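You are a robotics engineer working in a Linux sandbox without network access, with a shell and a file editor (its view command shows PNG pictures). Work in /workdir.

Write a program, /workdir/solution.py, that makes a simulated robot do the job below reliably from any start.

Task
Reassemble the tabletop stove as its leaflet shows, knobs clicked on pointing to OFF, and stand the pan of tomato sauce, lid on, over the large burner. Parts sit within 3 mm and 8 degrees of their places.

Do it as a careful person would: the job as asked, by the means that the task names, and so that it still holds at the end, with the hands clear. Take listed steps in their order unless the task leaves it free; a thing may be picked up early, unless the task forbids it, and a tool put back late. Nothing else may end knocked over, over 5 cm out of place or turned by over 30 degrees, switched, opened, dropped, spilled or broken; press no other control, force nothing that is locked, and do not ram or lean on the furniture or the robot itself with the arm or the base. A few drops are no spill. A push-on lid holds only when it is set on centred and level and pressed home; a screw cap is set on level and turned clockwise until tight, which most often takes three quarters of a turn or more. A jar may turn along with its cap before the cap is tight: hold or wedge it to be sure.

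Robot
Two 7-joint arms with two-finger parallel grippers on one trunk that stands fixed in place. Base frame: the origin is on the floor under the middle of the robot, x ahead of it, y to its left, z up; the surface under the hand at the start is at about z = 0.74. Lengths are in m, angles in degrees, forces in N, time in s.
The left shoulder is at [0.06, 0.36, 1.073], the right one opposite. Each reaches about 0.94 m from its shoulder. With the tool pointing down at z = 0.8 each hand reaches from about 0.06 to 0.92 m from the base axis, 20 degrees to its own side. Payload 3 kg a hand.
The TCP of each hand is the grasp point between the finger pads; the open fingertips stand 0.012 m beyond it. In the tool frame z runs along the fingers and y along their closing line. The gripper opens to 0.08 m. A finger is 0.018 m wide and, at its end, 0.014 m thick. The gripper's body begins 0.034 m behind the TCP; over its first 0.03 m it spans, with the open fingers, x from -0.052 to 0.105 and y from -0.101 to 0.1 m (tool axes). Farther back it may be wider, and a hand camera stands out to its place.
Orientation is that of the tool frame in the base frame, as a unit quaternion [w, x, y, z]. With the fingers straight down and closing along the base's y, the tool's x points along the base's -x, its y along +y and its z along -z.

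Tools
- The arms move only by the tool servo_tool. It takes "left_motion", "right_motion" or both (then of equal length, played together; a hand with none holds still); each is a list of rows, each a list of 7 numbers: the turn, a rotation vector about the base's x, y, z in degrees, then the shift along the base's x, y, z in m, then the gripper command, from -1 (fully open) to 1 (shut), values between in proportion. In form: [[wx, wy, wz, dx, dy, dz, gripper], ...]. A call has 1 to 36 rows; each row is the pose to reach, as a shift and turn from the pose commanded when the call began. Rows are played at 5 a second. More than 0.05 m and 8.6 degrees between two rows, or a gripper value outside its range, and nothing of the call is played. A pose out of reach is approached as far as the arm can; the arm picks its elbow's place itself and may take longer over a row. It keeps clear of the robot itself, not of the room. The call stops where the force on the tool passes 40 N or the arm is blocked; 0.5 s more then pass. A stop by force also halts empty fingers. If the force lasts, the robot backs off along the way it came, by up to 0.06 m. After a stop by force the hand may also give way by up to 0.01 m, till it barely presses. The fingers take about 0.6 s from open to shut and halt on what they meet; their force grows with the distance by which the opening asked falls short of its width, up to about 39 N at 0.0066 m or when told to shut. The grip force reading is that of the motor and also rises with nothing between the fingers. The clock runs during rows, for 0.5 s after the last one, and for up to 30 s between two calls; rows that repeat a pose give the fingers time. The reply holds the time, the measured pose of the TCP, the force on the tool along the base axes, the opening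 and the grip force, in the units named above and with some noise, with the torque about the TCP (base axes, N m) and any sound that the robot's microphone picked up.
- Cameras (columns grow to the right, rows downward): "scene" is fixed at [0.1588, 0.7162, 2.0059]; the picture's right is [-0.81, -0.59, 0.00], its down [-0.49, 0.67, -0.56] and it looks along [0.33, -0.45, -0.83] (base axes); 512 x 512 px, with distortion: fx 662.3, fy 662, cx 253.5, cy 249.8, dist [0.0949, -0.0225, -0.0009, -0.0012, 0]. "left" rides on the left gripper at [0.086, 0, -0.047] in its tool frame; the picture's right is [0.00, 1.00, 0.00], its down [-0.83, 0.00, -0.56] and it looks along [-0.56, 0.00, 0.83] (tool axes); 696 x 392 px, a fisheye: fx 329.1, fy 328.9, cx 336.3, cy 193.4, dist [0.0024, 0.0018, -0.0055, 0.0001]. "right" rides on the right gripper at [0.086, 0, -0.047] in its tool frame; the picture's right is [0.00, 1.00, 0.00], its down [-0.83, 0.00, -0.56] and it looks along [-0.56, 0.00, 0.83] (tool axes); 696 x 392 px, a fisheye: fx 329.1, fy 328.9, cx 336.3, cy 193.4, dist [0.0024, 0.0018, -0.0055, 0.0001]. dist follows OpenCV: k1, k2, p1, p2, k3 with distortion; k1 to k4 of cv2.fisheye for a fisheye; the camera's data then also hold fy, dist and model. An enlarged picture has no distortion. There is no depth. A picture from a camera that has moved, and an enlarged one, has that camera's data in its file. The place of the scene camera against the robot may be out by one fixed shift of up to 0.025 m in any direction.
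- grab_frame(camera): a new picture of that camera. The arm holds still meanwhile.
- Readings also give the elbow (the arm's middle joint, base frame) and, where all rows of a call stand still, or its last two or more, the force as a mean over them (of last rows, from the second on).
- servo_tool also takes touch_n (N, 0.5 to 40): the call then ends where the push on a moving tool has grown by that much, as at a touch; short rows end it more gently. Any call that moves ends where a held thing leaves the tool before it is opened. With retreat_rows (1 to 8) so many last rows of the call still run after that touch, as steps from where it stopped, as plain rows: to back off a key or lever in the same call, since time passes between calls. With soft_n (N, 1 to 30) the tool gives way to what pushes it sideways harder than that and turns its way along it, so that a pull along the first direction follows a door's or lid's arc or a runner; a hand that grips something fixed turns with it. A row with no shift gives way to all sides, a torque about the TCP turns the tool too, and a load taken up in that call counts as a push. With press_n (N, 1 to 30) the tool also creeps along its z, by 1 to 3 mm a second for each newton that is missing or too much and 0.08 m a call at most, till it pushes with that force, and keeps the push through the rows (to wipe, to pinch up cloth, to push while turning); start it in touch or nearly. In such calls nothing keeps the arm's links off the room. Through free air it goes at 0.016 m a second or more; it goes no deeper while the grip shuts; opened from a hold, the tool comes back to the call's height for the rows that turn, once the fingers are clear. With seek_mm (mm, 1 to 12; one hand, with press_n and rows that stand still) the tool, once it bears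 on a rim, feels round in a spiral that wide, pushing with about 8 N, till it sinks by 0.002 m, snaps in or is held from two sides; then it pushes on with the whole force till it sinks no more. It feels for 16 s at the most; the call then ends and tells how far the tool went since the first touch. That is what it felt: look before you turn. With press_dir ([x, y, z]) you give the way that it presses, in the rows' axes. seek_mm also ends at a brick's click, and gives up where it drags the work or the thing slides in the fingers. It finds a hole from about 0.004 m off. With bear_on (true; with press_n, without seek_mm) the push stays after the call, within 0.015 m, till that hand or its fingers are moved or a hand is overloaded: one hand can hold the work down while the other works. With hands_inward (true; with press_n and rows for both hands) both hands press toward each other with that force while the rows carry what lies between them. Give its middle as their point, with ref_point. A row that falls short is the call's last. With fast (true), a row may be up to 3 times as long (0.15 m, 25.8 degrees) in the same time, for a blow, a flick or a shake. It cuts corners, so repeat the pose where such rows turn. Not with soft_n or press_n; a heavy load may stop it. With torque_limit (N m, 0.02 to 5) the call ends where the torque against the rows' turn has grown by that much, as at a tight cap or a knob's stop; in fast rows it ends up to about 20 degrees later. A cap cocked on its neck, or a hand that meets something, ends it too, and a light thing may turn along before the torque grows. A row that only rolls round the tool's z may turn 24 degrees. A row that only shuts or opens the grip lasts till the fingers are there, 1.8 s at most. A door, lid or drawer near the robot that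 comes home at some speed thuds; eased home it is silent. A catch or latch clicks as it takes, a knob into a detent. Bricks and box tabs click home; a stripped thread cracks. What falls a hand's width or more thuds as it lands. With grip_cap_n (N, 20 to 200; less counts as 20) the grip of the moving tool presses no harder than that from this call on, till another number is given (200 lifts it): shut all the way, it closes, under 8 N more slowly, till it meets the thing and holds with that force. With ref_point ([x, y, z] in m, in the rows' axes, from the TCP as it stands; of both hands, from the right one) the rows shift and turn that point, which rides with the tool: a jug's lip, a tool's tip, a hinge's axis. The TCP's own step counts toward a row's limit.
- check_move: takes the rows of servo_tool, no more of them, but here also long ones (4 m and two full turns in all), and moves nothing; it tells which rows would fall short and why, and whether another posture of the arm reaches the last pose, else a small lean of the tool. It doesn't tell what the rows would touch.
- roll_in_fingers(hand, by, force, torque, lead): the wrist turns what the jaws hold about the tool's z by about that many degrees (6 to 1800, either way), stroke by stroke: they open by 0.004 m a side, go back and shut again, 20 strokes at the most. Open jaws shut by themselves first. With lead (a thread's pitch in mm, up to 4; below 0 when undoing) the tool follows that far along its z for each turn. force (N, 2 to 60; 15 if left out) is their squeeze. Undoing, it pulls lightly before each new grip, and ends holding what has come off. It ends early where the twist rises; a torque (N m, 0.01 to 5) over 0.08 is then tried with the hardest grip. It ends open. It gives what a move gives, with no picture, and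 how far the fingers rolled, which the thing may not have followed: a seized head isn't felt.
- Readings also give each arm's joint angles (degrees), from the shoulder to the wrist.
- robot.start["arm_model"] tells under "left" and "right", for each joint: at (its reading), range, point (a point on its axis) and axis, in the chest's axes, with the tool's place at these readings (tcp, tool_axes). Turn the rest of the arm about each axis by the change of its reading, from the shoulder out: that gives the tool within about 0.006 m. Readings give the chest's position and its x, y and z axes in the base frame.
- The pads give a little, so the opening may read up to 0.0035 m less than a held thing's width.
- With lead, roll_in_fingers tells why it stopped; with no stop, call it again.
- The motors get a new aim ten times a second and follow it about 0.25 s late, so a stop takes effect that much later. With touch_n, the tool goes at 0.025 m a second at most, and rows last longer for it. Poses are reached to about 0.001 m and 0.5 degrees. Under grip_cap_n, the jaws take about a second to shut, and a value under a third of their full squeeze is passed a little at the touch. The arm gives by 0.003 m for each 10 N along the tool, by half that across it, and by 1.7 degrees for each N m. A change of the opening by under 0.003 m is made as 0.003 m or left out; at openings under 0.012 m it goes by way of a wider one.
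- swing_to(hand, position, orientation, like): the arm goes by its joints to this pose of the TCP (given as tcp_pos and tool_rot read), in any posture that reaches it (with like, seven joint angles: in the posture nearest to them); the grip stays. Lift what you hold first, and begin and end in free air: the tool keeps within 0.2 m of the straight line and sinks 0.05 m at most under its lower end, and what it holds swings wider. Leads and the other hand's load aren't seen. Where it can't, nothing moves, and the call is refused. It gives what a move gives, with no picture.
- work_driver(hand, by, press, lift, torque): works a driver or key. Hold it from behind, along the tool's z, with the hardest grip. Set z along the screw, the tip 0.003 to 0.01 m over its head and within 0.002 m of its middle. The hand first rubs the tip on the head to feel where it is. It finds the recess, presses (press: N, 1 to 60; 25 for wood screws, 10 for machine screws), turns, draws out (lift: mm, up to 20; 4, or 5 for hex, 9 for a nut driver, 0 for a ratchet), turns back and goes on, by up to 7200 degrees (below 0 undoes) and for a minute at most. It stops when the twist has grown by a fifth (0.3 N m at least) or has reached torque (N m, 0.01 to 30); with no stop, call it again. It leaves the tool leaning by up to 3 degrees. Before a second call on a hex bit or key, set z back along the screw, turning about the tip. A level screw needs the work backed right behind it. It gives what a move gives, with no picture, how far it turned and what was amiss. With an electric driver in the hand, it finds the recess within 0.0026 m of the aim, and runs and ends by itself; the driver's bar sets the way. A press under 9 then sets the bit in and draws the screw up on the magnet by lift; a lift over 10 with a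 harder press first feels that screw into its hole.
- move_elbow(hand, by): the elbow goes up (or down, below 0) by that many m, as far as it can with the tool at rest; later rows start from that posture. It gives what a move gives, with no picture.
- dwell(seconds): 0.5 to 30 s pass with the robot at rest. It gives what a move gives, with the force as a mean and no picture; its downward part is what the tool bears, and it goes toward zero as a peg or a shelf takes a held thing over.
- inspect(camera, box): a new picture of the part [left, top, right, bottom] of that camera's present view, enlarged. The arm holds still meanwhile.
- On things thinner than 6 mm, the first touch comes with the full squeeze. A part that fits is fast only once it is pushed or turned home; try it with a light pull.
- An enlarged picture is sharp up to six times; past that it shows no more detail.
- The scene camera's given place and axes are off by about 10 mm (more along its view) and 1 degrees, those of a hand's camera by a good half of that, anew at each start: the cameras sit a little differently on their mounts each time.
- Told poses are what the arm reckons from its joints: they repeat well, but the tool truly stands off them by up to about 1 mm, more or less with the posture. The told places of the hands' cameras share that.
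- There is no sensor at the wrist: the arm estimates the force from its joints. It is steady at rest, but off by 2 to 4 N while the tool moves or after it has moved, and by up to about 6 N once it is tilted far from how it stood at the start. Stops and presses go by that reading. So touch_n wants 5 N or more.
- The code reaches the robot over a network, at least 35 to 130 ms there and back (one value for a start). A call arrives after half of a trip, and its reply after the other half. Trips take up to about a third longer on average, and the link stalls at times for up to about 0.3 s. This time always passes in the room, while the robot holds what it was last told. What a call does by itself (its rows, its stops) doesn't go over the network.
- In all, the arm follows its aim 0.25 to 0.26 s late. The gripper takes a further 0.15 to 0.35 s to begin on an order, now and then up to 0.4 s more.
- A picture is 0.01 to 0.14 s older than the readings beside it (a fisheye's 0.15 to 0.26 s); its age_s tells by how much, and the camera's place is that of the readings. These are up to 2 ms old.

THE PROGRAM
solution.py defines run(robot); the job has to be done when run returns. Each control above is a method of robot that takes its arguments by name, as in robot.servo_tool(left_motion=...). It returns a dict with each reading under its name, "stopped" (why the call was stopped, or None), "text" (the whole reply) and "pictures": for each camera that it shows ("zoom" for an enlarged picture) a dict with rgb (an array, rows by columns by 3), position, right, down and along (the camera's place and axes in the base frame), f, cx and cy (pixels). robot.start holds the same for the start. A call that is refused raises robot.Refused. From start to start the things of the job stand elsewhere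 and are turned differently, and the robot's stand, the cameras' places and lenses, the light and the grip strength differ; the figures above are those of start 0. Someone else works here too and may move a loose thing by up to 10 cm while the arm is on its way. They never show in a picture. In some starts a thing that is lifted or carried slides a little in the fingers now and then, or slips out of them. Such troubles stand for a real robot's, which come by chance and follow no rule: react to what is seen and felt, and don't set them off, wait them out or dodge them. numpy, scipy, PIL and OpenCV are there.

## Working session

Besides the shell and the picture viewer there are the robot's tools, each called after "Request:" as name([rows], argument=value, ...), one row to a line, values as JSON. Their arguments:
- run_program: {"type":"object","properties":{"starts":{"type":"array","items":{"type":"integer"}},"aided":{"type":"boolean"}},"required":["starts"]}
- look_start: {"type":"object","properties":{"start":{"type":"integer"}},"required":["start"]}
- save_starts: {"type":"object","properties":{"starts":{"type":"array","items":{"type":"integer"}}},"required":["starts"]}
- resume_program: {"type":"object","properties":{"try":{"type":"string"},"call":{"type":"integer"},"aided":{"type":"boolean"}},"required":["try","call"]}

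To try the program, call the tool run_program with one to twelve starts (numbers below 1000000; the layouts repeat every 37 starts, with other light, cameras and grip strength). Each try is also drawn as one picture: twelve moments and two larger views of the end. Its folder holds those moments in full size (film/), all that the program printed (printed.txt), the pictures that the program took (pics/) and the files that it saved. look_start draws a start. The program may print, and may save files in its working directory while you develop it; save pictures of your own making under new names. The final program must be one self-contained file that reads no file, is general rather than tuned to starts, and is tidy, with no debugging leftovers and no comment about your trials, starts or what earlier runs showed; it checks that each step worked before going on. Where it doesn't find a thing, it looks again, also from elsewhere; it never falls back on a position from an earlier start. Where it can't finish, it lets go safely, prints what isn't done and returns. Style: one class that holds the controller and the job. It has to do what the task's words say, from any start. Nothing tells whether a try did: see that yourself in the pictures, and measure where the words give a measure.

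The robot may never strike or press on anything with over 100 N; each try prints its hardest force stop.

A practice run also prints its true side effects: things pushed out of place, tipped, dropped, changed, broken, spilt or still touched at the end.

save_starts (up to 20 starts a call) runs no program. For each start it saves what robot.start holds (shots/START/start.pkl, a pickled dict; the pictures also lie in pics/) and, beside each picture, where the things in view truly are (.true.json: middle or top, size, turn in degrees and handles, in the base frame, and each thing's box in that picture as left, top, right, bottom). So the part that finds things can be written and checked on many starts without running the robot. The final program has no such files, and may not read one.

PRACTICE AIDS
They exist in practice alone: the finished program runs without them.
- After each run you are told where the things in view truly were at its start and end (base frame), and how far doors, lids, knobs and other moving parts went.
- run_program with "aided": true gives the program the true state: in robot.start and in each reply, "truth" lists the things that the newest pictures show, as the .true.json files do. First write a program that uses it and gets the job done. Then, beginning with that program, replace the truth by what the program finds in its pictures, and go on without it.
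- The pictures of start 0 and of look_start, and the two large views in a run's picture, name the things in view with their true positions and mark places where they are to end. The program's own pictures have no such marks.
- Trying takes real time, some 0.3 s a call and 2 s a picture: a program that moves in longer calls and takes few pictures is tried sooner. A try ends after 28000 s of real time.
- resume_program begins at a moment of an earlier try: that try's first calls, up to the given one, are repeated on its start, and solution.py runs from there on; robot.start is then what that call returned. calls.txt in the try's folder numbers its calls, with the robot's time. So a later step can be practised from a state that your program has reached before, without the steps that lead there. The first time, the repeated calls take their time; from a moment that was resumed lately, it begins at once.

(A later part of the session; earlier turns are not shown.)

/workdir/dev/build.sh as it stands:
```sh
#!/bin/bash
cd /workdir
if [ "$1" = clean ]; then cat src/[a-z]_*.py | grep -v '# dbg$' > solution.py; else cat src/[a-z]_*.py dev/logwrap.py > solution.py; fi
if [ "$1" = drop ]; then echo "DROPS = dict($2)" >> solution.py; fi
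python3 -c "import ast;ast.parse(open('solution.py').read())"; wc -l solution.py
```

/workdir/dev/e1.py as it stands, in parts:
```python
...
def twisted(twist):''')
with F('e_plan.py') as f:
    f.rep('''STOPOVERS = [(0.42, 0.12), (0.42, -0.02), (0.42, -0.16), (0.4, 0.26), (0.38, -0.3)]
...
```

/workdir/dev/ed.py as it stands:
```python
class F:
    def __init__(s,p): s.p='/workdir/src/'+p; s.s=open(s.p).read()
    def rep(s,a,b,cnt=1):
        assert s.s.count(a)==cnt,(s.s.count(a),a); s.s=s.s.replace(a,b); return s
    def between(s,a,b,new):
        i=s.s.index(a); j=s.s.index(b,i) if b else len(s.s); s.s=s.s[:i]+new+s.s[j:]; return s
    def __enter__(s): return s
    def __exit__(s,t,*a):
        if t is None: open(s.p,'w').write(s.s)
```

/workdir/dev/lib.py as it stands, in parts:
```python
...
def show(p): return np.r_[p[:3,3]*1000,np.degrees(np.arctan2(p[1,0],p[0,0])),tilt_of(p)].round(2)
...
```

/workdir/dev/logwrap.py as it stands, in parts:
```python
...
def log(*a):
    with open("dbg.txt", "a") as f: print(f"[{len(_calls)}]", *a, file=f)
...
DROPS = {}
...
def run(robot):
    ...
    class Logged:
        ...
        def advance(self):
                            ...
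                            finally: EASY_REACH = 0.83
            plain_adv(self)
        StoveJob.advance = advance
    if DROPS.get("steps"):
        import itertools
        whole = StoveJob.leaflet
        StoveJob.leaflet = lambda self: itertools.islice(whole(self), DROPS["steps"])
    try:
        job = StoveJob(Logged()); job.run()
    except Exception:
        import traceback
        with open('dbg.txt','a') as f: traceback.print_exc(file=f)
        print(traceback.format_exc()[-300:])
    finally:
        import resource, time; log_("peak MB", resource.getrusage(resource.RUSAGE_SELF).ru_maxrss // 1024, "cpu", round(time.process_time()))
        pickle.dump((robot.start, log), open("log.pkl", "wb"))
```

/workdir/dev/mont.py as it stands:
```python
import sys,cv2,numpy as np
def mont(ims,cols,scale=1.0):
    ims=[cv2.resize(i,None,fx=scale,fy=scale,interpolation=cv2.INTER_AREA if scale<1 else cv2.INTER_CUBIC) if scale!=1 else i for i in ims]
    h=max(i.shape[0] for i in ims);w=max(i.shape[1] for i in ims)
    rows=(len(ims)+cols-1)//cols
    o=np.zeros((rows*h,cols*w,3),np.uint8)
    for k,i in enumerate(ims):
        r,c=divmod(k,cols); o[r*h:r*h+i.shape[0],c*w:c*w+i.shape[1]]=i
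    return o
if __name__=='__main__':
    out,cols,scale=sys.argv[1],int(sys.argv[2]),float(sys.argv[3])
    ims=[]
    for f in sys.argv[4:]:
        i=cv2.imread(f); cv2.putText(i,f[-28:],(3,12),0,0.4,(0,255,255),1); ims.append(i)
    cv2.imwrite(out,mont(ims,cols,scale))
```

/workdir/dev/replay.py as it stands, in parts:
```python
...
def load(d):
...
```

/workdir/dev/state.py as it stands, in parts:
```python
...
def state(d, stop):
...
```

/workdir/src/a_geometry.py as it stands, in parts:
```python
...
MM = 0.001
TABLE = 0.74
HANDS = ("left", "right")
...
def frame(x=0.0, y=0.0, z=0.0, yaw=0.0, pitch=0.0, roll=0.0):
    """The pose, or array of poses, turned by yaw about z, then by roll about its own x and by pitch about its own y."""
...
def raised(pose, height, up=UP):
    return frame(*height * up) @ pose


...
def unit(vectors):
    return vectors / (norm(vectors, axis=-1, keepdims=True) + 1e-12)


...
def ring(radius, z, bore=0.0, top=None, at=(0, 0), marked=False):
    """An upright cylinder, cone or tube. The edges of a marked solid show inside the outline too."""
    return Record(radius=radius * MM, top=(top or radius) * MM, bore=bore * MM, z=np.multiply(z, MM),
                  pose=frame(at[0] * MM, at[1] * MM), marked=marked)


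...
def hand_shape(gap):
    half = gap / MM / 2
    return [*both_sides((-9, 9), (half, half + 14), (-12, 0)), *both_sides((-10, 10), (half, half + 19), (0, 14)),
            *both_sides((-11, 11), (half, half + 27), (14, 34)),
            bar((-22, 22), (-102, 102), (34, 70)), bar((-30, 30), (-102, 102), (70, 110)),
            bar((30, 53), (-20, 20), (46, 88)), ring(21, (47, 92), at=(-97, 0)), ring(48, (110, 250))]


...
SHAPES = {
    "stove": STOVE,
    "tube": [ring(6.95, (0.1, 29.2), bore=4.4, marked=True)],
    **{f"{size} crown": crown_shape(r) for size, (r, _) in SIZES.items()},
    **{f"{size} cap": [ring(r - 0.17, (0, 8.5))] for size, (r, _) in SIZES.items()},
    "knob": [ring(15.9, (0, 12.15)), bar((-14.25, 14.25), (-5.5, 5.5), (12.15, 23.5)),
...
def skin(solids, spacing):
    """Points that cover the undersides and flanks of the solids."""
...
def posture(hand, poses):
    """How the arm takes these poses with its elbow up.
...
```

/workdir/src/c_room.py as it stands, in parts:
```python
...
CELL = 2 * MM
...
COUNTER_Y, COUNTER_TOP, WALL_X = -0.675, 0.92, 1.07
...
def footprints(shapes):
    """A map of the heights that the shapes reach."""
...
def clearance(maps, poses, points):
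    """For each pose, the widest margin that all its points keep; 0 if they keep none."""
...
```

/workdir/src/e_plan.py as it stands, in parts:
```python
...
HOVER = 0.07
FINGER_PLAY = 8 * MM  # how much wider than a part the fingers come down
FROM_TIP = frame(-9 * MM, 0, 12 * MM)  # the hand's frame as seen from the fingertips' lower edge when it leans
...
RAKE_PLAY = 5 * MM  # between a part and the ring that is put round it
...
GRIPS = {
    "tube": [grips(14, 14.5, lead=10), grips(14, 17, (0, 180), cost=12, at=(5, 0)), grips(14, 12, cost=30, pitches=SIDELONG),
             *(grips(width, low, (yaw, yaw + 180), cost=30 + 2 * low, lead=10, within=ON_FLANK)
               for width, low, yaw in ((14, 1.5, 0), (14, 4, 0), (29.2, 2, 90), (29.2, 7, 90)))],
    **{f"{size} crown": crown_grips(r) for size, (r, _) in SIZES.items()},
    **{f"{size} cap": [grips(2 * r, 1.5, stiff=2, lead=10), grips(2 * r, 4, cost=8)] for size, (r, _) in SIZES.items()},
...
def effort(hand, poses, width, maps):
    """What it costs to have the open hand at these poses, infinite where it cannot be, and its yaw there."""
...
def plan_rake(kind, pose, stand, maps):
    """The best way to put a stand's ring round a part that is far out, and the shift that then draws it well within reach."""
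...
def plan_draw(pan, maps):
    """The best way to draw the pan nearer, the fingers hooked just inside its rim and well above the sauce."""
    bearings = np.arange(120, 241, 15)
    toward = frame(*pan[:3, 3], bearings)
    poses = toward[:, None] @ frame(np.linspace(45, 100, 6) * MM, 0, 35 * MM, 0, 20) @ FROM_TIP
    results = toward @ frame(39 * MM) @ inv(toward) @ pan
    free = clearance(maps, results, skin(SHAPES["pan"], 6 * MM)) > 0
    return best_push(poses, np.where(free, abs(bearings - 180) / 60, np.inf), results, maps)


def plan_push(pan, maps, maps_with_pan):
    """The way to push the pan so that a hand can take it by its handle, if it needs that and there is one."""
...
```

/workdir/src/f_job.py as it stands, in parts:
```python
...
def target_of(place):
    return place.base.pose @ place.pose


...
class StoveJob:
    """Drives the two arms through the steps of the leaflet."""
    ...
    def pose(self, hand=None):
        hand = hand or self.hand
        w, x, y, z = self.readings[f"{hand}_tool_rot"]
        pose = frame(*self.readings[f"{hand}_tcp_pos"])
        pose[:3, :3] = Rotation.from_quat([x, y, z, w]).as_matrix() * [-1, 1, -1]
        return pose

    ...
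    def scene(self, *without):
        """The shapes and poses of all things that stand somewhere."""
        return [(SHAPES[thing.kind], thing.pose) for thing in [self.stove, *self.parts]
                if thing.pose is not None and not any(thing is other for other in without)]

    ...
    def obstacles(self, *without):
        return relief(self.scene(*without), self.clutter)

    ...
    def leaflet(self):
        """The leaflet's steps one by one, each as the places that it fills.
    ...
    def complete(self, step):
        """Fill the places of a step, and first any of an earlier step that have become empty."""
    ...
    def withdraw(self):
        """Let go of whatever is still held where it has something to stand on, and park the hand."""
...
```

```bash
cd /workdir; for s in 248 249 250; do echo == $s; grep -v "found " runs/029_start$s/dbg.txt | grep -A9 -i "\] rake " | cut -c1-170 | head -50; grep -A2 "s medium crown" runs/029_start$s/dbg.txt | head -4; done
```

```text
== 248
[59] rake tube [767.5  -6.8 740.    0.    0. ] [inf, inf, inf]
[59] rake tube [796.4  96.9 740.   -0.    0. ] [inf, inf, 0.5]
[59] 144s stand [756.1 199.5 740.   80.6   0. ] -> rake left [-54.   4.   0.] [  0.73    0.143   0.793 -34.663   4.      0.   ] [-0.049  0.034 -0.   ]
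[61]    above [754.9 199.1 740.1  80.4   0. ] 0.95 426 
[62]    short 0.5 off [0.1 0.4] push -0.3
[63]    close [755.  199.2 739.9  80.5   0.2] 0.92 316 off [ 0.3 -0.2 -0.8]
[65]    gap 0.0058 of 0.006
[69]    hold [-0.1 -0.4  0.4] [-0.   0.1  0.4] 0.93 313
[71]    short -1.0 off [-0.3 -0.2] push 1.6
[79]    hold [-0. -0. -0.] [ 0. -0.  0.] 0.93 313
[81]    short 0.2 off [-0.2  0.2] push 4.6
--
[84] rake large cap [ 806.4 -112.   740.     0.     0. ] [inf, inf, inf]
[84] rake medium cap [ 798.3 -209.1  740.    -0.     0. ] [inf, inf, inf]
[84] rake small cap [ 797.4 -298.9  740.    -0.     0. ] [inf, inf, inf]
[84] rake medium crown [892.3 319.1 740.    4.3   0. ] [inf, inf, inf]
[84] rake small crown [803.6 327.4 740.   37.1   0. ] [inf, inf, inf]
[84] rake large crown [691.  350.1 740.   13.3   0. ] [inf, 0.7, inf]
[84] 186s stand [562.1 383.6 740.   85.    0. ] -> rake left [-140.   -0.    0.] [  0.712   0.349   0.792 178.993  -0.      0.   ] [-0.055  0.001 -0.   ]
[86]    above [562.4 384.  740.2  85.    0. ] 0.95 428 
[87]    short -0.5 off [ 0.4 -0.5] push -0.2
[88]    close [562.4 384.2 740.1  85.    0.2] 0.91 332 off [-0.2 -0.8  0.3]
[90]    gap 0.0058 of 0.006
[94]    hold [-0.5 -0.1  0.5] [ 0.3 -0.2  0. ] 0.91 326
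[96]    short -0.1 off [-0.1  0.6] push 0.3
[104]    hold [-0.1 -0.  -0.1] [ 0.1 -0.1  0. ] 0.91 327
[106]    short -0.1 off [ 0.8 -0.1] push 6.5
[181] 339s medium crown [892.3 319.1 740.    4.3   0. ] -> stopover left [-146.   30.    0.] [   0.395    0.036    0.757 -141.84    30.       0.   ] 4.6
[184]    above [891.5 318.8 739.4   3.9   0. ] 0.85 294 
[185]    short 0.3 off [0.1 0.3] push -2.1
--
== 249
[58] rake tube [808.3   3.5 740.   -0.    0. ] [inf, inf, inf]
[58] rake tube [801.   96.3 740.    0.    0. ] [inf, inf, 0.5]
[58] 145s stand [835.5 198.2 740.    8.1   0. ] -> rake left [-37.   4.   0.] [  0.749   0.158   0.793 -49.589   4.      0.   ] [-0.039  0.046 -0.   ]
[60]    above [834.4 198.8 740.1   8.2   0. ] 0.95 420 
[61]    short -0.1 off [-0.3  0. ] push -1.5
[62] TROUBLE the stand is not between the fingers
[67] 161s tube [801.   96.3 740.    0.    0. ] -> place left [-160.    4.    0.] [   0.622   -0.124    0.821 -164.426    4.009   -0.008] 1.2
[69]    above [799.5  97.2 739.6  -0.    0. ] 0.9 81 
[70]    short -0.3 off [ 0.6 -0.2] push -2.5
[71]    close [799.6  96.9 739.8  -0.    0.1] 0.95 81 off [ 0.3 -0.   0.5]
[72]    gap 0.0133 of 0.014
--
[84] rake small cap [ 819.8 -314.5  740.    -0.     0. ] [inf, inf, inf]
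[84] rake large cap [ 773.7 -136.3  740.    -0.     0. ] [inf, inf, inf]
[84] rake medium cap [ 768.6 -227.4  740.    -0.     0. ] [inf, inf, inf]
[84] rake medium crown [927.7 324.9 740.  -68.    0. ] [inf, inf, inf]
[84] rake small crown [827.4 360.5 740.   46.2   0. ] [inf, inf, inf]
[84] rake large crown [727.6 339.3 740.    7.9   0. ] [0.6, inf, inf]
[84] 191s stand [590.8 400.7 740.   15.7   0. ] -> rake left [-29.  -0.   0.] [ 0.669  0.34   0.792 -1.846 -0.     0.   ] [-0.055  0.002 -0.   ]
[86]    above [590.6 400.7 740.3  15.7   0. ] 0.95 430 
[87]    short -0.1 off [-0.1 -0.6] push 3.0
[88]    close [590.5 401.  740.6  15.8   0.1] 0.91 316 off [-0.4  0.8  0.3]
[90]    gap 0.0059 of 0.006
[94]    hold [ 1.3  0.4 -0.1] [-0.  -0.  -0.4] 0.93 301
[96]    short 0.6 off [-0.3 -0. ] push 0.8
[104]    hold [ 0.   0.1 -0. ] [-0.   0.  -0.1] 0.91 301
[106]    short 0.0 off [-0.  1.] push 5.0
[183] 380s medium crown [927.7 324.9 740.  -68.    0. ] -> stopover left [167.  28.   0.] [  0.422   0.272   0.756 -74.279  28.      0.   ] 6.4
[188]    above [926.6 325.2 739.5 -69.1   0. ] 0.79 295 
[189]    short 0.1 off [-0.1  0.5] push 1.5
--
== 250
[58] rake tube [837.2 -15.1 740.   -0.    0. ] [inf, inf, inf]
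[58] rake tube [773.6   7.4 740.   -0.    0. ] [inf, inf, inf]
[58] rake large cap [800.8 -89.1 740.    0.    0. ] [inf, inf, inf]
[58] rake small cap [ 816.4 -262.7  740.    -0.     0. ] [inf, inf, inf]
[58] rake medium cap [ 797.8 -179.4  740.     0.     0. ] [inf, inf, inf]
[58] rake medium crown [870.4 331.2 740.  -49.5   0. ] [inf, inf, inf]
[58] rake small crown [779.9 364.8 740.   72.1   0. ] [inf, inf, inf]
[58] rake large crown [728.2 283.4 740.   -4.2   0. ] [0.7, 0.6, 0.7]
[58] 143s stand [849.7 202.6 740.   -0.    0. ] -> rake left [-45.  -0.   0.] [  0.673   0.304   0.792 -21.562  -0.      0.   ] [-0.051  0.02  -0.   ]
[60]    above [849.3 202.4 740.1  -0.1   0. ] 0.94 440 
[61]    short 0.7 off [ 0.3 -0.2] push 0.9
[62]    close [849.3 202.5 740.1  -0.    0.1] 0.89 308 off [-0.5  0.1 -0.7]
[64]    gap 0.0056 of 0.006
[68]    hold [ 0.4 -0.2  0.1] [-0.2  0.1  0.2] 0.89 303
[70]    short 0.0 off [-0.1 -0.3] push -1.7
[78]    hold [-0.  0. -0.] [ 0.1  0.  -0. ] 0.89 303
[80]    short 0.2 off [-0.   0.1] push 5.4
[151] 292s medium crown [870.4 331.2 740.  -49.5   0. ] -> place left [ 1. -8.  0.] [ 0.657 -0.098  0.821 52.513 -8.013  0.01 ] 2.4
[154]    above [870.9 331.1 740.  -50.1   0. ] 0.75 298 
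[155]    short -0.1 off [-0.6 -0.2] push 0.2
```

```bash
cd /workdir; cat dev/replay.py | head -40; sed -n '198,202p' runs/027_start238/calls.txt | cut -c1-150; python3 - <<'E'
s=open('dev/logwrap.py').read()
s=s.replace('''        job = StoveJob(Logged()); job.run()
''','''        if DROPS.get("state"):
            d, n = DROPS["state"]
            Logged.start = {**pickle.load(open(f"/workdir/runs/{d}/log.pkl", "rb"))[0]}
            job = StoveJob(Logged()); vars(job).update(pickle.load(open(f"/workdir/view/state_{d}_{n}.pkl", "rb")))
            job.readings.update(robot.start); job.complete(job.steps.pop()); job.withdraw()
        else:
            job = StoveJob(Logged()); job.run()
''')
open('dev/logwrap.py','w').write(s)
E
dev/build.sh drop "state=('027_start238',200)"
```

```text
from lib import *
class Done(Exception): pass
def load(d):
    st,log=pickle.load(open(d+'/log.pkl','rb'))
    files=[f for f in sorted(glob.glob(d+'/pics/*.png'),key=lambda f:int(f.split('/')[-1].split('_')[0])) if not f.split('/')[-1].startswith('000')]
    k=0
    for n,kw,r in log:
        for c,p in r.get('pictures',{}).items():
            if k<len(files): assert c in files[k],(c,files[k]); p['file']=files[k]
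            k+=1
    return st,log
def rgb(r):
    for p in r.get('pictures',{}).values():
        if 'rgb' not in p: p['rgb']=cv2.imread(p['file'])[...,::-1].copy()
    return r
class Fake:
    class Refused(Exception): pass
    def __init__(s,d,stop=None): s.start,s.log=load(d); s.i=0; s.stop=stop or len(s.log)
    def __getattr__(s,name):
        def call(**kw):
            if s.i>=s.stop: raise Done()
            while name!='servo_tool' and s.log[s.i][0]=='servo_tool':
                s.job.readings.update(s.log[s.i][2]); s.i+=1
            n,k,r=s.log[s.i]
            if n!=name and name=='servo_tool': return {**s.job.readings,'stopped':None,'heard':''}
            assert n==name,(s.i,n,name)
            s.i+=1
            return rgb(r)
        return call
VERBOSE=[True]
def log(*a):
    if VERBOSE[0]: print(f'[{ROBOT.i}]',*a)
def view_at(log_,i,hand,mount):
    n,kw,r=log_[i-1]; prev=[x[2] for x in log_[:i] if f'{hand}_tcp_pos' in x[2]][-1]
    w,x,y,z=prev[f'{hand}_tool_rot']; P=frame(*prev[f'{hand}_tcp_pos']); P[:3,:3]=Rotation.from_quat([x,y,z,w]).as_matrix()*[-1,1,-1]
    return view_of(list(rgb(r)['pictures'].values())[0],P,mount,prev[f'{hand}_finger_gap'])
198 424.6 s grab_frame
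199 427.5 s servo_tool
200 427.6 s grab_frame
201 460.9 s servo_tool
202 461.0 s grab_frame
1873 solution.py
```

Request:
resume_program(try="027_start238", call=200, aided=true)

```text
start 238: the program ran to its end; ended at 620 s after 79 calls; force stops 0; side effects: none; picture: runs/030_start238/film.png
truly, at the start (base frame, m): tabletop stove middle [0.607, -0.108, 0.779], turned -85.0 degrees; mixer tube middle [0.816, 0.077, 0.755], turned -88.0 degrees; large burner crown middle [0.696, 0.347, 0.749], turned -77.0 degrees; large flame cap middle [0.795, -0.098, 0.745], turned -85.0 degrees; pan stand middle [0.569, 0.211, 0.766], turned -84.0 degrees; mixer tube middle [0.83, 0.034, 0.755], turned -61.0 degrees; medium burner crown middle [0.929, 0.266, 0.749], turned -135.0 degrees; medium flame cap middle [0.825, -0.183, 0.745], turned -94.0 degrees; pan stand middle [0.757, 0.218, 0.766], turned -82.0 degrees; mixer tube middle [0.779, -0.039, 0.755], turned -60.0 degrees; small burner crown middle [0.9, 0.38, 0.749], turned 2.0 degrees; small flame cap middle [0.784, -0.27, 0.745], turned -81.0 degrees; pan stand middle [0.552, 0.393, 0.766], turned -69.0 degrees; small sauce pan middle [0.867, -0.479, 0.762], turned -102.0 degrees; pan lid middle [0.677, -0.454, 0.759], turned -95.0 degrees; control knob middle [0.484, -0.383, 0.752], turned -101.0 degrees
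truly, at the end (base frame, m): tabletop stove middle [0.607, -0.108, 0.779], turned -85.0 degrees; mixer tube middle [0.635, -0.106, 0.809], turned -93.0 degrees; large burner crown middle [0.618, 0.039, 0.815], turned -84.0 degrees; large flame cap middle [0.795, -0.098, 0.745], turned -85.0 degrees; pan stand middle [0.569, 0.211, 0.766], turned -84.0 degrees; mixer tube middle [0.649, -0.249, 0.809], turned -66.0 degrees; medium burner crown middle [0.631, -0.106, 0.815], turned -84.0 degrees; medium flame cap middle [0.825, -0.183, 0.745], turned -94.0 degrees; pan stand middle [0.757, 0.218, 0.766], turned -82.0 degrees; mixer tube middle [0.622, 0.039, 0.809], turned -66.0 degrees; small burner crown middle [0.645, -0.25, 0.815], turned -83.0 degrees; small flame cap middle [0.784, -0.27, 0.745], turned -81.0 degrees; pan stand middle [0.552, 0.393, 0.766], turned -9.0 degrees; small sauce pan middle [0.867, -0.479, 0.762], turned -102.0 degrees; pan lid middle [0.677, -0.454, 0.759], turned -95.0 degrees; control knob middle [0.484, -0.383, 0.752], turned -101.0 degrees
```

```bash
cd /workdir; cat runs/030_start238/dbg.txt | cut -c1-170
```

```text
[15] found medium cap [ 825.  -182.3  739.6    0.     0. ] 0.92 0.74
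[15] found large cap [794.9 -97.7 739.6  -0.    0. ] 0.94 0.73
[15] found knob [ 483.9 -382.9  739.5  -10.4    0. ] 0.92 0.67
[15] found small cap [ 784.5 -269.4  739.6    0.     0. ] 0.91 0.66
[15] found lid [ 677.2 -454.3  740.     0.     0. ] 0.86 0.65
[15] found knob [ 488.1 -456.3  739.3  -31.4    0. ] 0.89 0.62
[15] found knob [ 433.4 -529.8  739.5   89.2    0. ] 0.92 0.6
[15] found stand [569.5 211.4 740.1   5.7   0. ] 0.93 0.45
[15] found stand [552.5 393.4 739.7  20.8   0. ] 0.93 0.44
[15] found stand [757.4 218.3 740.3   8.    0. ] 0.89 0.38
[15] found pan [ 878.9 -425.3  739.7 -101.8    0.1] 0.67 0.28
[15] found medium crown [958.4 191.  740.2 -46.8   0. ] 0.73 0.24
[15] rake medium crown [958.4 191.  740.  -46.8   0. ] [2.5, 2.5, 3.4]
[15] 454s stand [552.5 393.4 740.   20.8   0. ] -> rake left [66. 40.  0.] [  0.905   0.238   0.795 139.519  40.      0.   ] [-0.061  0.052 -0.   ]
[18]    above [552.2 392.3 740.6  20.9   0. ] 0.94 457 
[19]    short -0.5 off [-0.6 -0.2] push 1.1
[20]    close [552.1 392.3 740.6  20.9   0.1] 0.94 450 off [-0.1 -0.4  0.6]
[21]    gap 0.0057 of 0.006
[26]    hold [ 0.3 -0.1 -0.1] [ 0.2 -0.1 -0.1] 0.95 429
[28]    short -0.4 off [-0.8 -0.9] push 0.5
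[36]    hold [ 0.1  0.  -0. ] [0.  0.1 0.1] 0.94 429
[38]    short 0.5 off [-0.1 -0.1] push 4.4
[41] 532s medium crown [901.1 239.9 740.  -46.8   0. ] -> stopover left [163.  20.   0.] [   0.417   -0.122    0.756 -144.532   20.       0.   ] 4.6
[44]    above [901.8 240.4 740.2 -46.7   0. ] 0.68 285 
[45]    short -0.4 off [-0.8  0.3] push 0.5
[46]    close [902.  240.5 740.3 -46.2   0.1] 0.83 228 off [-1.1 -0.1  0.1]
[48]    gap 0.0489 of 0.05
[53]    hold [-0.2 -0.   0.4] [ 0.1  0.1 -0.1] 0.84 213
[55]    short 0.1 off [ 0.5 -0.5] push 2.9
[58] 579s medium crown [ 420.5 -120.4  740.     5.5    0. ] -> place left [5. 8. 0.] [ 0.637 -0.105  0.821  5.468  7.973 -0.018] 1.2
[60]    above [ 419.4 -120.5  740.5   -0.5    0. ] 0.74 307 turned
[61]    short -0.0 off [-0.1 -0. ] push 2.1
[62]    close [ 419.7 -120.6  740.3   -0.5    0.1] 0.79 264 off [ 0.3  0.  -0.1]
[63]    gap 0.0494 of 0.05
[67]    hold [ 0.1 -0.  -0.2] [ 0.  -0.2  0.2] 0.7 272
[67]    base [ 0.1 -0.3 -0.2] 0.82 244
[69]    hold [-0. -0. -0.] [ 0.   0.1 -0.1] 0.71 272
[69]    base [-0.2 -0.1 -0. ] 0.77 449
[71]    short 0.2 off [ 0.2 -0. ] push 2.9
[75]    base [ 0.1 -0.   0.3] 0.7 158
[75]    CHECK medium crown [ 0.4  0.1 -0.2] [0.1 0.1 0.5] 0.66 270
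[79] peak MB 284 cpu 51
```

View /workdir/runs/030_start238/film.png

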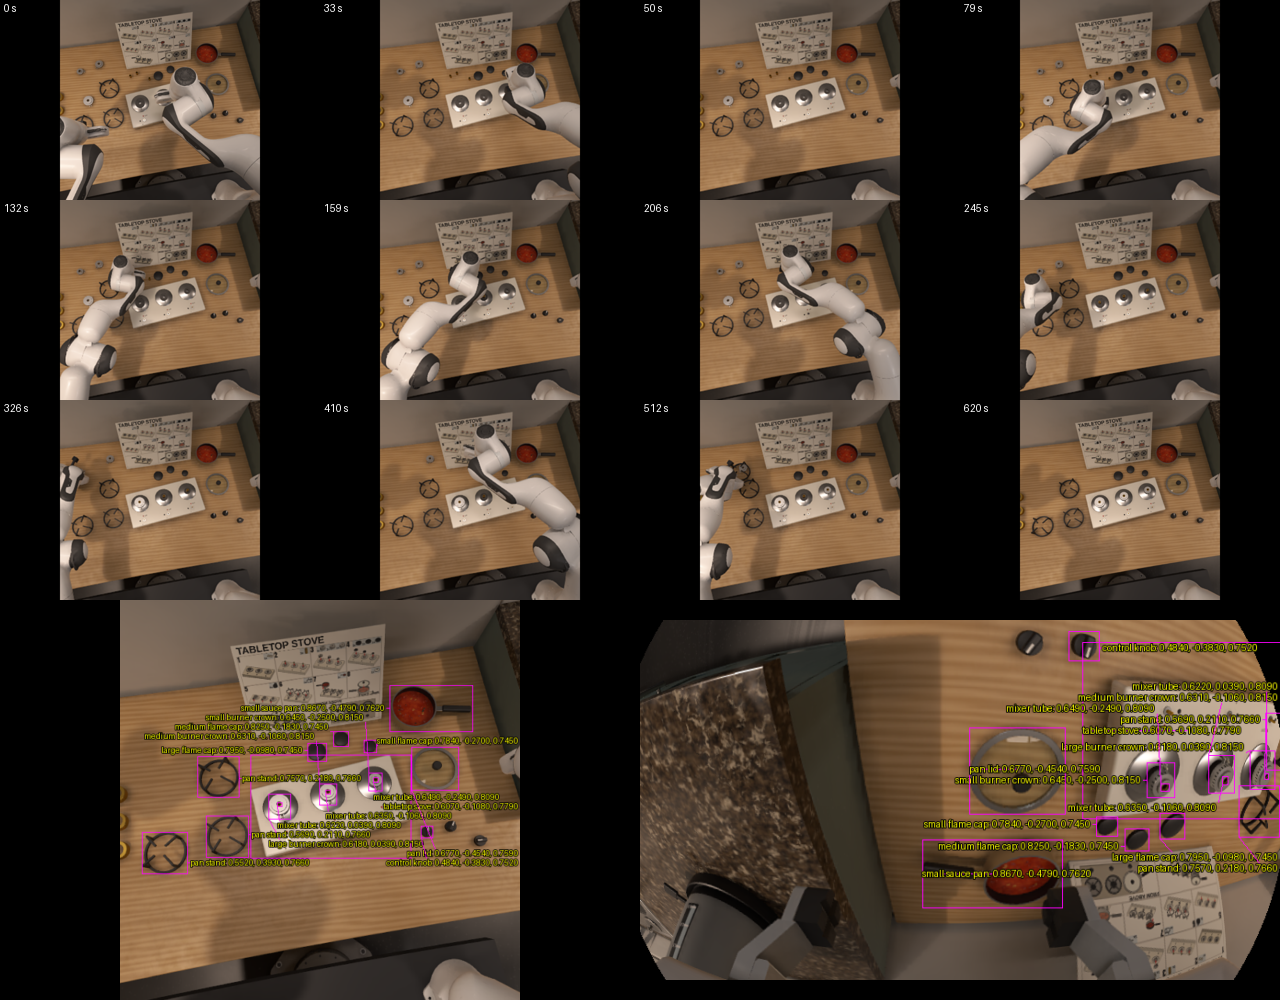

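```bash
cd /workdir/dev; nproc; free -g | head -2; cat > t_slide.py <<'E'
from lib import *
import lib, state, copy
lib.log=lambda *a:None
class R: start={}; Refused=Exception
class Sim(StoveJob):
    def search(self): pass
    def carry(self, part, plan, place):
        self.hand=plan.hand; self.trace.append(('P' if place else 'S')+f'{part.kind[:8]}:{plan.cost:.0f}')
        if place:
            place.pose=place.pose@plan.turn; part.pose=target_of(place); part.place,place.part=place,part
        else: part.pose=plan.target@plan.turn
    def push_pan(self,pan,plan): self.trace.append('push'); pan.pose=plan.result
    def rake_in(self,part):
        stands=[o for o in self.parts if o.kind=='stand' and not o.place and o is not part]
        for s in stands:
            p=plan_rake(part.kind,part.pose,s.pose,self.obstacles(part,s))
            if p.cost<np.inf: part.pose=frame(*p.shift-RAKE_PLAY*unit(p.shift))@part.pose; self.trace.append('rake'); return True
        return False
def trial(d,index,rng):
    S=state.state(d,41); job=Sim(R); vars(job).update(S); job.trace=[]; job.steps=[]
    part=job.parts[index]
    for step in job.leaflet():
        if any(p.kind==part.kind for p in step): break
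        job.steps.append(step)
        for p in step:
            q=[q for q in job.parts if q.kind==p.kind and not q.place][0]; q.pose=target_of(p); q.place,p.part=p,q
    job.steps.append(step)
    for p in step:   # some of the others are done already
        qs=[q for q in job.parts if q.kind==p.kind and not q.place and q is not part]
        if qs and rng.random()<0.6: q=qs[0]; q.pose=target_of(p); q.place,p.part=p,q
    maps=job.obstacles(part); was=part.pose
    for _ in range(100):
        a,r=rng.uniform(0,2*np.pi),rng.uniform(0.06,0.1); pose=frame(r*np.cos(a),r*np.sin(a))@was@frame(yaw=rng.uniform(-5,5))
        if clearance(maps,pose[None],skin(SHAPES[part.kind],0.004))[0]>=0.004: break
    else: return None
    part.pose=pose; ok='MANY'
    try:
        for _ in range(12):
            job.advance()
            if part.place: ok='ok'; break
    except Trouble as t: ok='FAIL'
    return ok,part.kind,d[-3:],show(pose)[[0,1,3]].round(),' '.join(job.trace)
if __name__=='__main__':
    seed=int(sys.argv[1]); rng=np.random.default_rng(seed); runs=sorted(glob.glob('../runs/027_start*'))
    if seed==0:
        for d in runs: state.state(d,41)
    for k in range(int(sys.argv[2])):
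        t0=time.time(); r=trial(runs[rng.integers(len(runs))],int(rng.choice([int(x) for x in sys.argv[3].split(',')])) if len(sys.argv)>3 else rng.integers(17),rng)
        if r: print(*r,round(time.time()-t0),flush=True)
E
export OMP_NUM_THREADS=1 OPENBLAS_NUM_THREADS=1; timeout 570 python t_slide.py 0 6
```

```text
2
               total        used        free      shared  buff/cache   available
Mem:               3           0           3           0           0           3
```

```bash
cd /workdir/dev; ls ../view/state_027* | wc -l; export OMP_NUM_THREADS=1 OPENBLAS_NUM_THREADS=1; (timeout 1500 python t_slide.py 0 300 > /tmp/sl0.txt 2>&1 &); sleep 200; ls ../view/state_027* | wc -l; cat /tmp/sl0.txt
```

```text
12
13
ok knob 246 [ 492. -501.   60.] Pknob:1 0
ok pan 242 [ 858. -425.  -97.] push Span:3 Ppan:1 2
ok knob 236 [ 590. -408.   20.] Pknob:1 1
ok knob 247 [ 433. -385.   20.] Pknob:1 0
ok small cap 241 [ 771. -359.   -1.] Psmall ca:1 1
ok pan 239 [ 812. -387. -100.] Ppan:2 0
ok lid 245 [ 741. -478.    5.] Plid:1 0
ok small cap 238 [ 788. -349.    0.] Psmall ca:1 0
ok stand 238 [629. 184.   8.] Pstand:1 Pstand:1 1
ok pan 247 [ 899. -465.  -90.] push Ppan:3 1
ok lid 236 [ 763. -489.    5.] Plid:1 0
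ok pan 240 [ 909. -429.  -89.] push push Ppan:2 2
ok tube 242 [762.  54.   4.] Ptube:1 2
ok large crown 238 [630. 306.  17.] Plarge cr:2 0
ok knob 236 [ 468. -535.    8.] Pknob:1 0
ok large cap 243 [767. -35.   2.] Plarge ca:1 0
ok medium crown 242 [1001.  344.   -5.] Plarge cr:2 Psmall cr:3 rake Smedium c:4 Pmedium c:1 17
ok large cap 241 [771. -48.   4.] Plarge ca:2 0
ok small cap 237 [ 823. -240.    2.] Pmedium c:1 Psmall ca:2 1
ok stand 236 [840. 283.  85.] Pstand:1 0
ok tube 239 [765. -40.   1.] Ptube:1 1
ok small crown 247 [946. 416.  32.] Smedium c:5 Pmedium c:1 rake Ssmall cr:4 Psmall cr:2 22
ok lid 246 [ 751. -432.    2.] Plid:1 0
ok large crown 239 [721. 282.  19.] Plarge cr:2 0
ok stand 247 [642. 359.  72.] Pstand:1 0
ok tube 237 [838. 114.  -2.] Ptube:1 Ptube:3 2
ok stand 237 [617. 301.  78.] Pstand:1 0
ok lid 242 [ 587. -439.    1.] Plid:1 0
FAIL knob 245 [ 683. -631.   87.] Pknob:1 1
ok stand 236 [534. 351.   3.] Pstand:1 0
ok tube 238 [ 753. -128.    5.] Ptube:2 Ptube:1 2
ok stand 236 [506. 366.   8.] Pstand:1 0
ok small cap 238 [ 760. -182.    1.] Psmall ca:1 1
ok tube 246 [760. -15.  -1.] Ptube:2 0
ok knob 239 [ 368. -221.  -10.] Pknob:1 0
ok knob 243 [ 375. -290.   -0.] Pknob:1 0
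ok knob 238 [ 400. -596.   86.] Pknob:3 0
ok lid 243 [ 616. -473.    1.] Plid:1 0
ok tube 241 [ 815. -103.    1.] Ptube:2 Ptube:2 6
ok knob 244 [ 442. -462.    2.] Pknob:1 0
ok medium crown 239 [805. 345. -31.] Plarge cr:1 Pmedium c:2 1
ok tube 243 [844.  41.  -0.] Ptube:4 0
ok large cap 241 [822. -61.  -4.] Psmall ca:1 Plarge ca:3 1
ok medium cap 246 [ 767. -116.   -2.] Pmedium c:2 0
ok stand 240 [592. 353.   6.] Pstand:2 0
ok knob 242 [ 412. -490.  -41.] Pknob:2 Pknob:2 2
ok tube 238 [788. -46.  -4.] Ptube:2 1
ok knob 239 [ 395. -466.  -39.] Pknob:1 Pknob:1 1
ok medium cap 242 [ 771. -232.   -3.] Pmedium c:1 0
ok lid 240 [ 639. -522.    3.] Plid:1 0
ok small cap 246 [ 795. -381.    1.] Psmall ca:2 0
ok knob 243 [ 511. -433.  -30.] Pknob:2 0
ok small cap 247 [ 759. -354.   -2.] Psmall ca:2 1
ok knob 238 [ 393. -423.  -11.] Pknob:2 1
ok stand 238 [753. 278.   8.] Pstand:1 1
ok large crown 238 [782. 327.  14.] Plarge cr:1 1
ok stand 246 [424. 433.  68.] Pstand:2 Pstand:2 1
ok large crown 243 [723. 412.  25.] Plarge cr:1 0
ok stand 238 [453. 403.  24.] Pstand:1 Pstand:2 1
ok stand 239 [823. 273.  65.] Pstand:1 0
ok large crown 236 [698. 418.  21.] Plarge cr:1 0
ok stand 240 [644. 240.   3.] Pstand:2 0
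ok large crown 244 [868. 196.  -5.] Slarge cr:5 Plarge cr:1 8
ok knob 242 [ 518. -426.  -48.] Pknob:1 0
ok knob 246 [ 424. -424.  -49.] Pknob:1 0
ok large cap 239 [ 738. -195.    2.] Plarge ca:2 0
ok tube 239 [708. 146.  -0.] Ptube:1 2
ok pan 243 [ 845. -468. -107.] push Ppan:3 2
ok tube 246 [790.  51.   2.] Ptube:3 1
ok knob 238 [ 387. -607.   84.] Pknob:3 0
ok knob 238 [ 419. -433.   83.] Pknob:1 Pknob:2 1
ok large crown 244 [825. 186.  -9.] Plarge cr:2 1
ok stand 240 [639. 258.   4.] Pstand:1 Pstand:2 1
ok tube 242 [840. 177.  -1.] Ptube:2 1
ok lid 240 [ 583. -425.   -5.] Plid:1 0
ok tube 242 [730. -25.  -2.] Stube:6 Ptube:1 7
ok medium crown 242 [973. 328.   2.] Plarge cr:2 rake Smedium c:4 Pmedium c:1 16
ok stand 240 [465. 318.   4.] Pstand:1 0
ok medium cap 240 [ 789. -333.    4.] Plarge ca:2 Pmedium c:2 1
ok stand 244 [742. 287.   1.] Pstand:1 0
ok tube 247 [852.   6.   2.] Ptube:4 0
ok knob 236 [ 374. -424.    6.] Pknob:1 Pknob:2 1
ok medium crown 245 [946. 322. -27.] Smedium c:7 Pmedium c:1 9
ok stand 243 [775. 292.  12.] Pstand:1 0
ok stand 247 [648. 357.  79.] Pstand:1 0
ok tube 237 [769. 120.  -1.] Ptube:1 2
ok stand 244 [491. 174.  73.] Pstand:1 0
ok tube 239 [ 713. -210.   -3.] Stube:5 Ptube:1 6
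ok large cap 244 [ 777. -184.   -4.] Psmall ca:1 Plarge ca:1 1
ok large cap 242 [ 749. -127.   -0.] Plarge ca:2 0
ok lid 245 [ 746. -436.   -2.] Plid:1 0
FAIL large cap 245 [813. -54.   1.] Pmedium c:3 4
ok large crown 242 [794. 303.  24.] Plarge cr:1 0
ok pan 241 [ 858. -475. -115.] push Ppan:4 2
ok tube 244 [791. -62.   1.] Ptube:1 Ptube:1 Ptube:2 7
```

```bash
cd /workdir/dev; export OMP_NUM_THREADS=1 OPENBLAS_NUM_THREADS=1; timeout 560 python t_slide.py 1 400 0,1,2,4,5,6,7,8,9,10,11,15 > /tmp/sl1.txt 2>&1; wc -l /tmp/sl?.txt; grep -hv "^ok" /tmp/sl?.txt
```

```text
  300 /tmp/sl0.txt
  194 /tmp/sl1.txt
  494 total
FAIL knob 245 [ 683. -631.   87.] Pknob:1 1
FAIL large cap 245 [813. -54.   1.] Pmedium c:3 4
FAIL medium crown 241 [1015.  224.   -4.] Plarge cr:1 9
FAIL pan 246 [ 955. -426.  -91.]  2
FAIL pan 239 [ 915. -466.  -93.]  2
FAIL knob 245 [ 694. -642.   84.] Pknob:1 2
FAIL pan 239 [ 927. -444. -100.]  2
FAIL medium crown 245 [951. 180. -35.]  9
```

```bash
cd /workdir/dev; cat > t_slide2.py <<'E'
from t_slide import *
def setup(run,kind,xyy,alone=True):
    S=state.state(f'../runs/027_start{run}',41); job=Sim(R); vars(job).update(S); job.trace=[]; job.steps=[]
    pose=frame(xyy[0]/1000,xyy[1]/1000,TABLE,xyy[2])
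    part=min((q for q in job.parts if q.kind==kind),key=lambda q:norm(q.pose[:2,3]-pose[:2,3]))
    for step in job.leaflet():
        job.steps.append(step); last=any(p.kind==part.kind for p in step)
        for p in step:
            qs=[q for q in job.parts if q.kind==p.kind and not q.place and q is not part]
            if qs and not (last and p is step[-1] and kind in('knob','tube','stand')): q=qs[0]; q.pose=target_of(p); q.place,p.part=p,q
        if last: break
    part.pose=pose
    return job,part
CASES=[(245,'knob',(683,-631,87)),(245,'large cap',(813,-54,1)),(246,'pan',(955,-426,-91)),(239,'pan',(915,-466,-93)),(239,'pan',(927,-444,-100)),(245,'medium crown',(951,180,-35))]
if __name__=='__main__':
  ims=[]
  for c in CASES:
    job,part=setup(*c)
    h=np.maximum(footprints(job.scene()),(TABLE+job.clutter)*(job.clutter>0)); h[:,:int((COUNTER_Y+0.72)/CELL)]=0.92
    ims.append(cv2.applyColorMap(np.uint8(np.clip((h-0.72)/0.15,0,1)*255),cv2.COLORMAP_JET)[::-1,::-1][:330,130:])
    try:
        for _ in range(8):
            job.advance()
            if part.place: break
    except Trouble as t: print(t)
    print(c,job.trace)
  cv2.imwrite('../view/a.png',np.vstack([np.hstack(ims[i:i+2]) for i in (0,2,4)]))
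E
python t_slide2.py
```

```text
there is no way to carry the knob
(245, 'knob', (683, -631, 87)) []
there is no way to carry the large cap
(245, 'large cap', (813, -54, 1)) []
there is no way to carry the pan
(246, 'pan', (955, -426, -91)) []
there is no way to carry the pan
(239, 'pan', (915, -466, -93)) []
there is no way to carry the pan
(239, 'pan', (927, -444, -100)) []
there is no way to carry the medium crown
(245, 'medium crown', (951, 180, -35)) []
```

View /workdir/view/a.png

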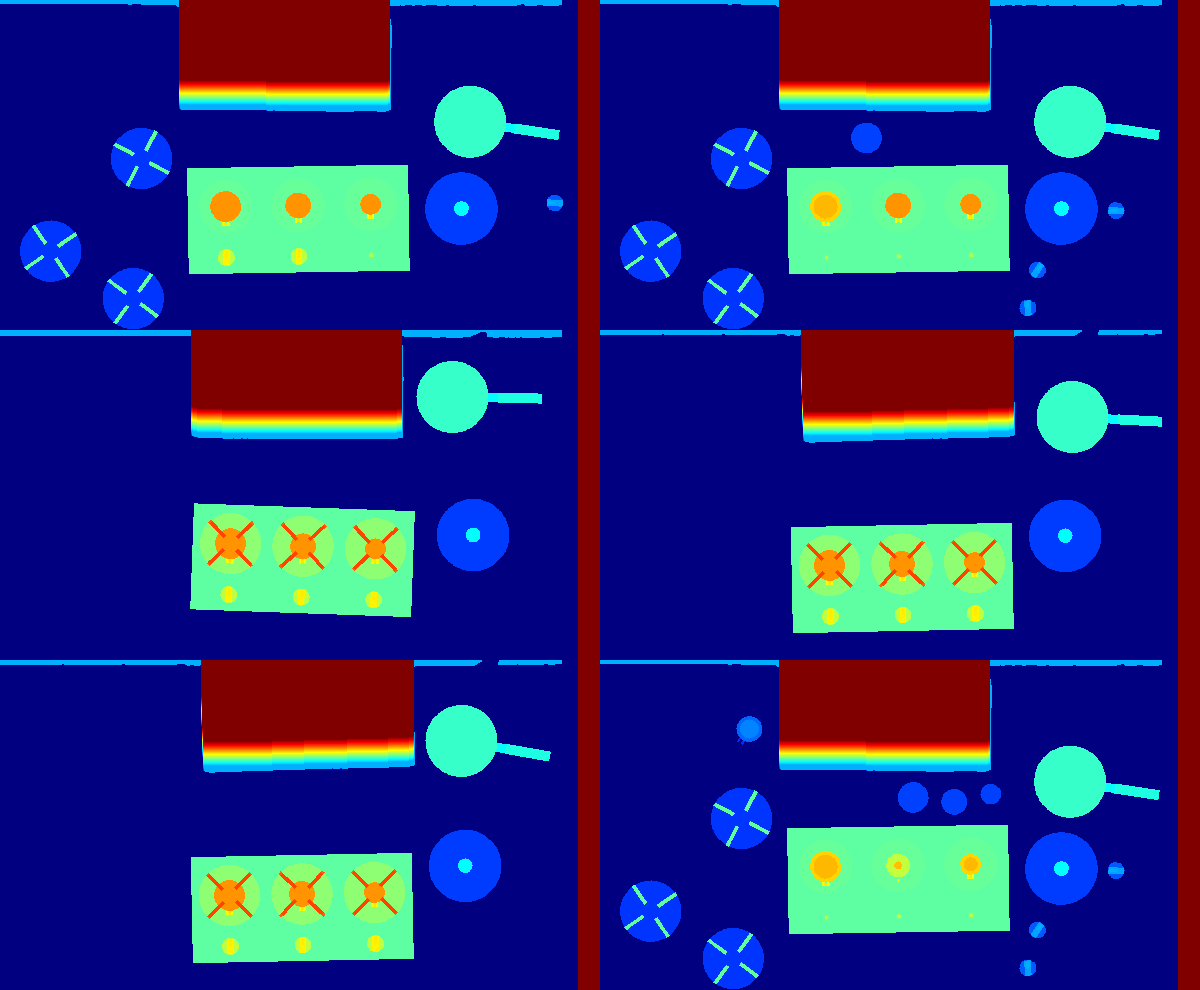

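```bash
cd /workdir/dev; cat > t_slide3.py <<'E'
from t_slide2 import *
for c in CASES[2:5]:
    job,part=setup(*c); pan=part.pose; maps=job.obstacles(part)
    turns,(ways,)=np.arange(-60,61,3),GRIPS['pan']
    poses=pan@frame(yaw=turns)@ways.poses[0]
    cost=np.min([effort(h,poses,ways.width,maps)[0] for h in HANDS],0); print(c,[(int(t),round(float(k),1)) for t,k in zip(turns,cost) if k<np.inf])
    bearings=np.arange(120,241,15); toward=frame(*pan[:3,3],bearings)
    poses=toward[:,None]@frame(np.linspace(45,100,6)*MM,0,35*MM,0,20)@FROM_TIP
    results=toward@frame(39*MM)@inv(toward)@pan
    print(clearance(maps,results,skin(SHAPES['pan'],6*MM)))
    print(effort('right',poses,-FINGER_PLAY,maps)[0].max(1).round(1), posture('right',poses).slack.min(1).round(1), posture('right',raised(poses,HOVER)).slack.min(1).round(1))
    print(clearance(maps,poses[:,0],skin(hand_shape(0),4*MM)), clearance(maps, frame(*posture('right',poses[:,0]).wrist.T), skin([ring(45, (-45, 0))], 0.02)))
    p=plan_draw(pan,maps); print(p.cost, plan_push(pan,maps,job.obstacles()))
E
python t_slide3.py
```

```text
(246, 'pan', (955, -426, -91)) [(-60, 0.7), (-57, 0.4), (-54, 0.3), (-51, 0.2), (-48, 0.2), (-45, 0.5), (-42, 1.2)]
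[0.    0.    0.007 0.011 0.018 0.018 0.018 0.018 0.018]
[inf inf inf inf inf inf inf inf inf] [-4.4 -2.3 -0.8  0.1  0.2 -1.  -2.5 -3.4 -5.8] [-3.8 -1.6 -0.   0.9  1.1 -0.8 -2.5 -2.8 -5.2]
[0.    0.    0.    0.    0.    0.011 0.018 0.018 0.018] [0.018 0.018 0.018 0.018 0.018 0.018 0.018 0.018 0.018]
inf None
(239, 'pan', (915, -466, -93)) [(-60, 1.0), (-57, 0.7), (-54, 0.4), (-51, 0.3), (-48, 0.3), (-45, 0.3), (-42, 0.4), (-39, 0.7), (-36, 1.6)]
[0.011 0.011 0.018 0.018 0.018 0.018 0.011 0.002 0.   ]
[inf inf inf inf inf inf inf inf inf] [-0.4  1.5  0.6 -0.1 -0.2 -2.  -1.5 -0.3 -2.7] [ 0.2  2.3  1.1  0.5  0.5 -1.7 -1.7  0.1 -2.2]
[0.    0.    0.    0.011 0.018 0.018 0.018 0.018 0.018] [0.018 0.018 0.018 0.018 0.018 0.018 0.018 0.018 0.018]
inf None
(239, 'pan', (927, -444, -100)) [(-54, 1.2), (-51, 0.9), (-48, 0.6), (-45, 0.3), (-42, 0.2), (-39, 0.2), (-36, 0.2), (-33, 0.2), (-30, 0.3), (-27, 0.9)]
[0.    0.    0.002 0.011 0.018 0.018 0.018 0.018 0.018]
[inf inf inf inf inf inf inf inf inf] [-1.6  0.4  0.9  0.1 -0.  -1.6 -1.9 -1.  -3.4] [-1.   1.1  1.4  0.7  0.6 -1.3 -2.  -0.4 -2.8]
[0.    0.    0.    0.    0.011 0.018 0.018 0.018 0.018] [0.018 0.018 0.018 0.018 0.018 0.018 0.018 0.018 0.018]
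inf None
```

```bash
cd /workdir; python3 - <<'E'
import sys; sys.path.insert(0,'dev')
from ed import F
with F('e_plan.py') as f:
    f.rep('''    bearings = np.arange(120, 241, 15)
    toward = frame(*pan[:3, 3], bearings)
    poses = toward[:, None] @ frame(np.linspace(45, 100, 6) * MM, 0, 35 * MM, 0, 20) @ FROM_TIP
''','''    bearings, pitches = (np.ravel(values) for values in np.meshgrid(np.arange(120, 241, 10), np.arange(5, 31, 5)))
    toward = frame(*pan[:3, 3], bearings)
    poses = toward[:, None] @ frame(np.linspace(45, 100, 6) * MM, 0, 35 * MM, 0, pitches[:, None]) @ FROM_TIP
''')
E
cd dev; sed -i 's/cv2.imwrite.*/pass/' t_slide2.py; python t_slide2.py; export OMP_NUM_THREADS=1 OPENBLAS_NUM_THREADS=1; (timeout 500 python t_slide.py 2 400 15 > /tmp/sl2.txt 2>&1 &) ; timeout 500 python t_slide.py 3 400 15 > /tmp/sl3.txt 2>&1;  wc -l /tmp/sl[23].txt; grep -hv "^ok" /tmp/sl[23].txt; cat /tmp/sl[23].txt | sed 's/.*\] //; s/:[0-9]*//g; s/ [0-9]*$//' | sort | uniq -c | sort -rn
```

```text
there is no way to carry the knob
(245, 'knob', (683, -631, 87)) []
there is no way to carry the large cap
(245, 'large cap', (813, -54, 1)) []
there is no way to carry the pan
(246, 'pan', (955, -426, -91)) []
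(239, 'pan', (915, -466, -93)) ['push', 'push', 'Ppan:2']
(239, 'pan', (927, -444, -100)) ['push', 'push', 'Ppan:2']
there is no way to carry the medium crown
(245, 'medium crown', (951, 180, -35)) []
  344 /tmp/sl2.txt
  342 /tmp/sl3.txt
  686 total
FAIL pan 244 [ 960. -452. -113.]  2
FAIL pan 244 [ 966. -417. -108.]  2
FAIL pan 241 [ 978. -503. -114.]  1
FAIL pan 246 [ 958. -438.  -86.]  2
FAIL pan 246 [ 957. -474.  -94.]  2
FAIL pan 244 [ 971. -445. -106.]  2
FAIL pan 244 [ 959. -425. -109.]  2
FAIL pan 241 [ 981. -499. -119.]  1
FAIL pan 244 [ 967. -475. -112.]  2
FAIL pan 241 [ 982. -482. -115.]  1
FAIL pan 244 [ 960. -413. -111.]  1
FAIL pan 244 [ 959. -443. -106.]  2
FAIL pan 244 [ 959. -414. -108.]  2
FAIL pan 244 [ 968. -445. -114.]  2
FAIL pan 246 [ 963. -435.  -89.]  2
FAIL pan 244 [ 833. -501. -114.]  1
FAIL pan 241 [ 970. -494. -117.]  2
FAIL pan 241 [ 980. -498. -115.]  1
    326 push Ppan
    138 Ppan
    131 push push Ppan
     57 push Span Ppan
     18 
     14 push push push Ppan
      1 push push push Slid push push push push push Ppan
      1 Slid push push push push push Ppan
```

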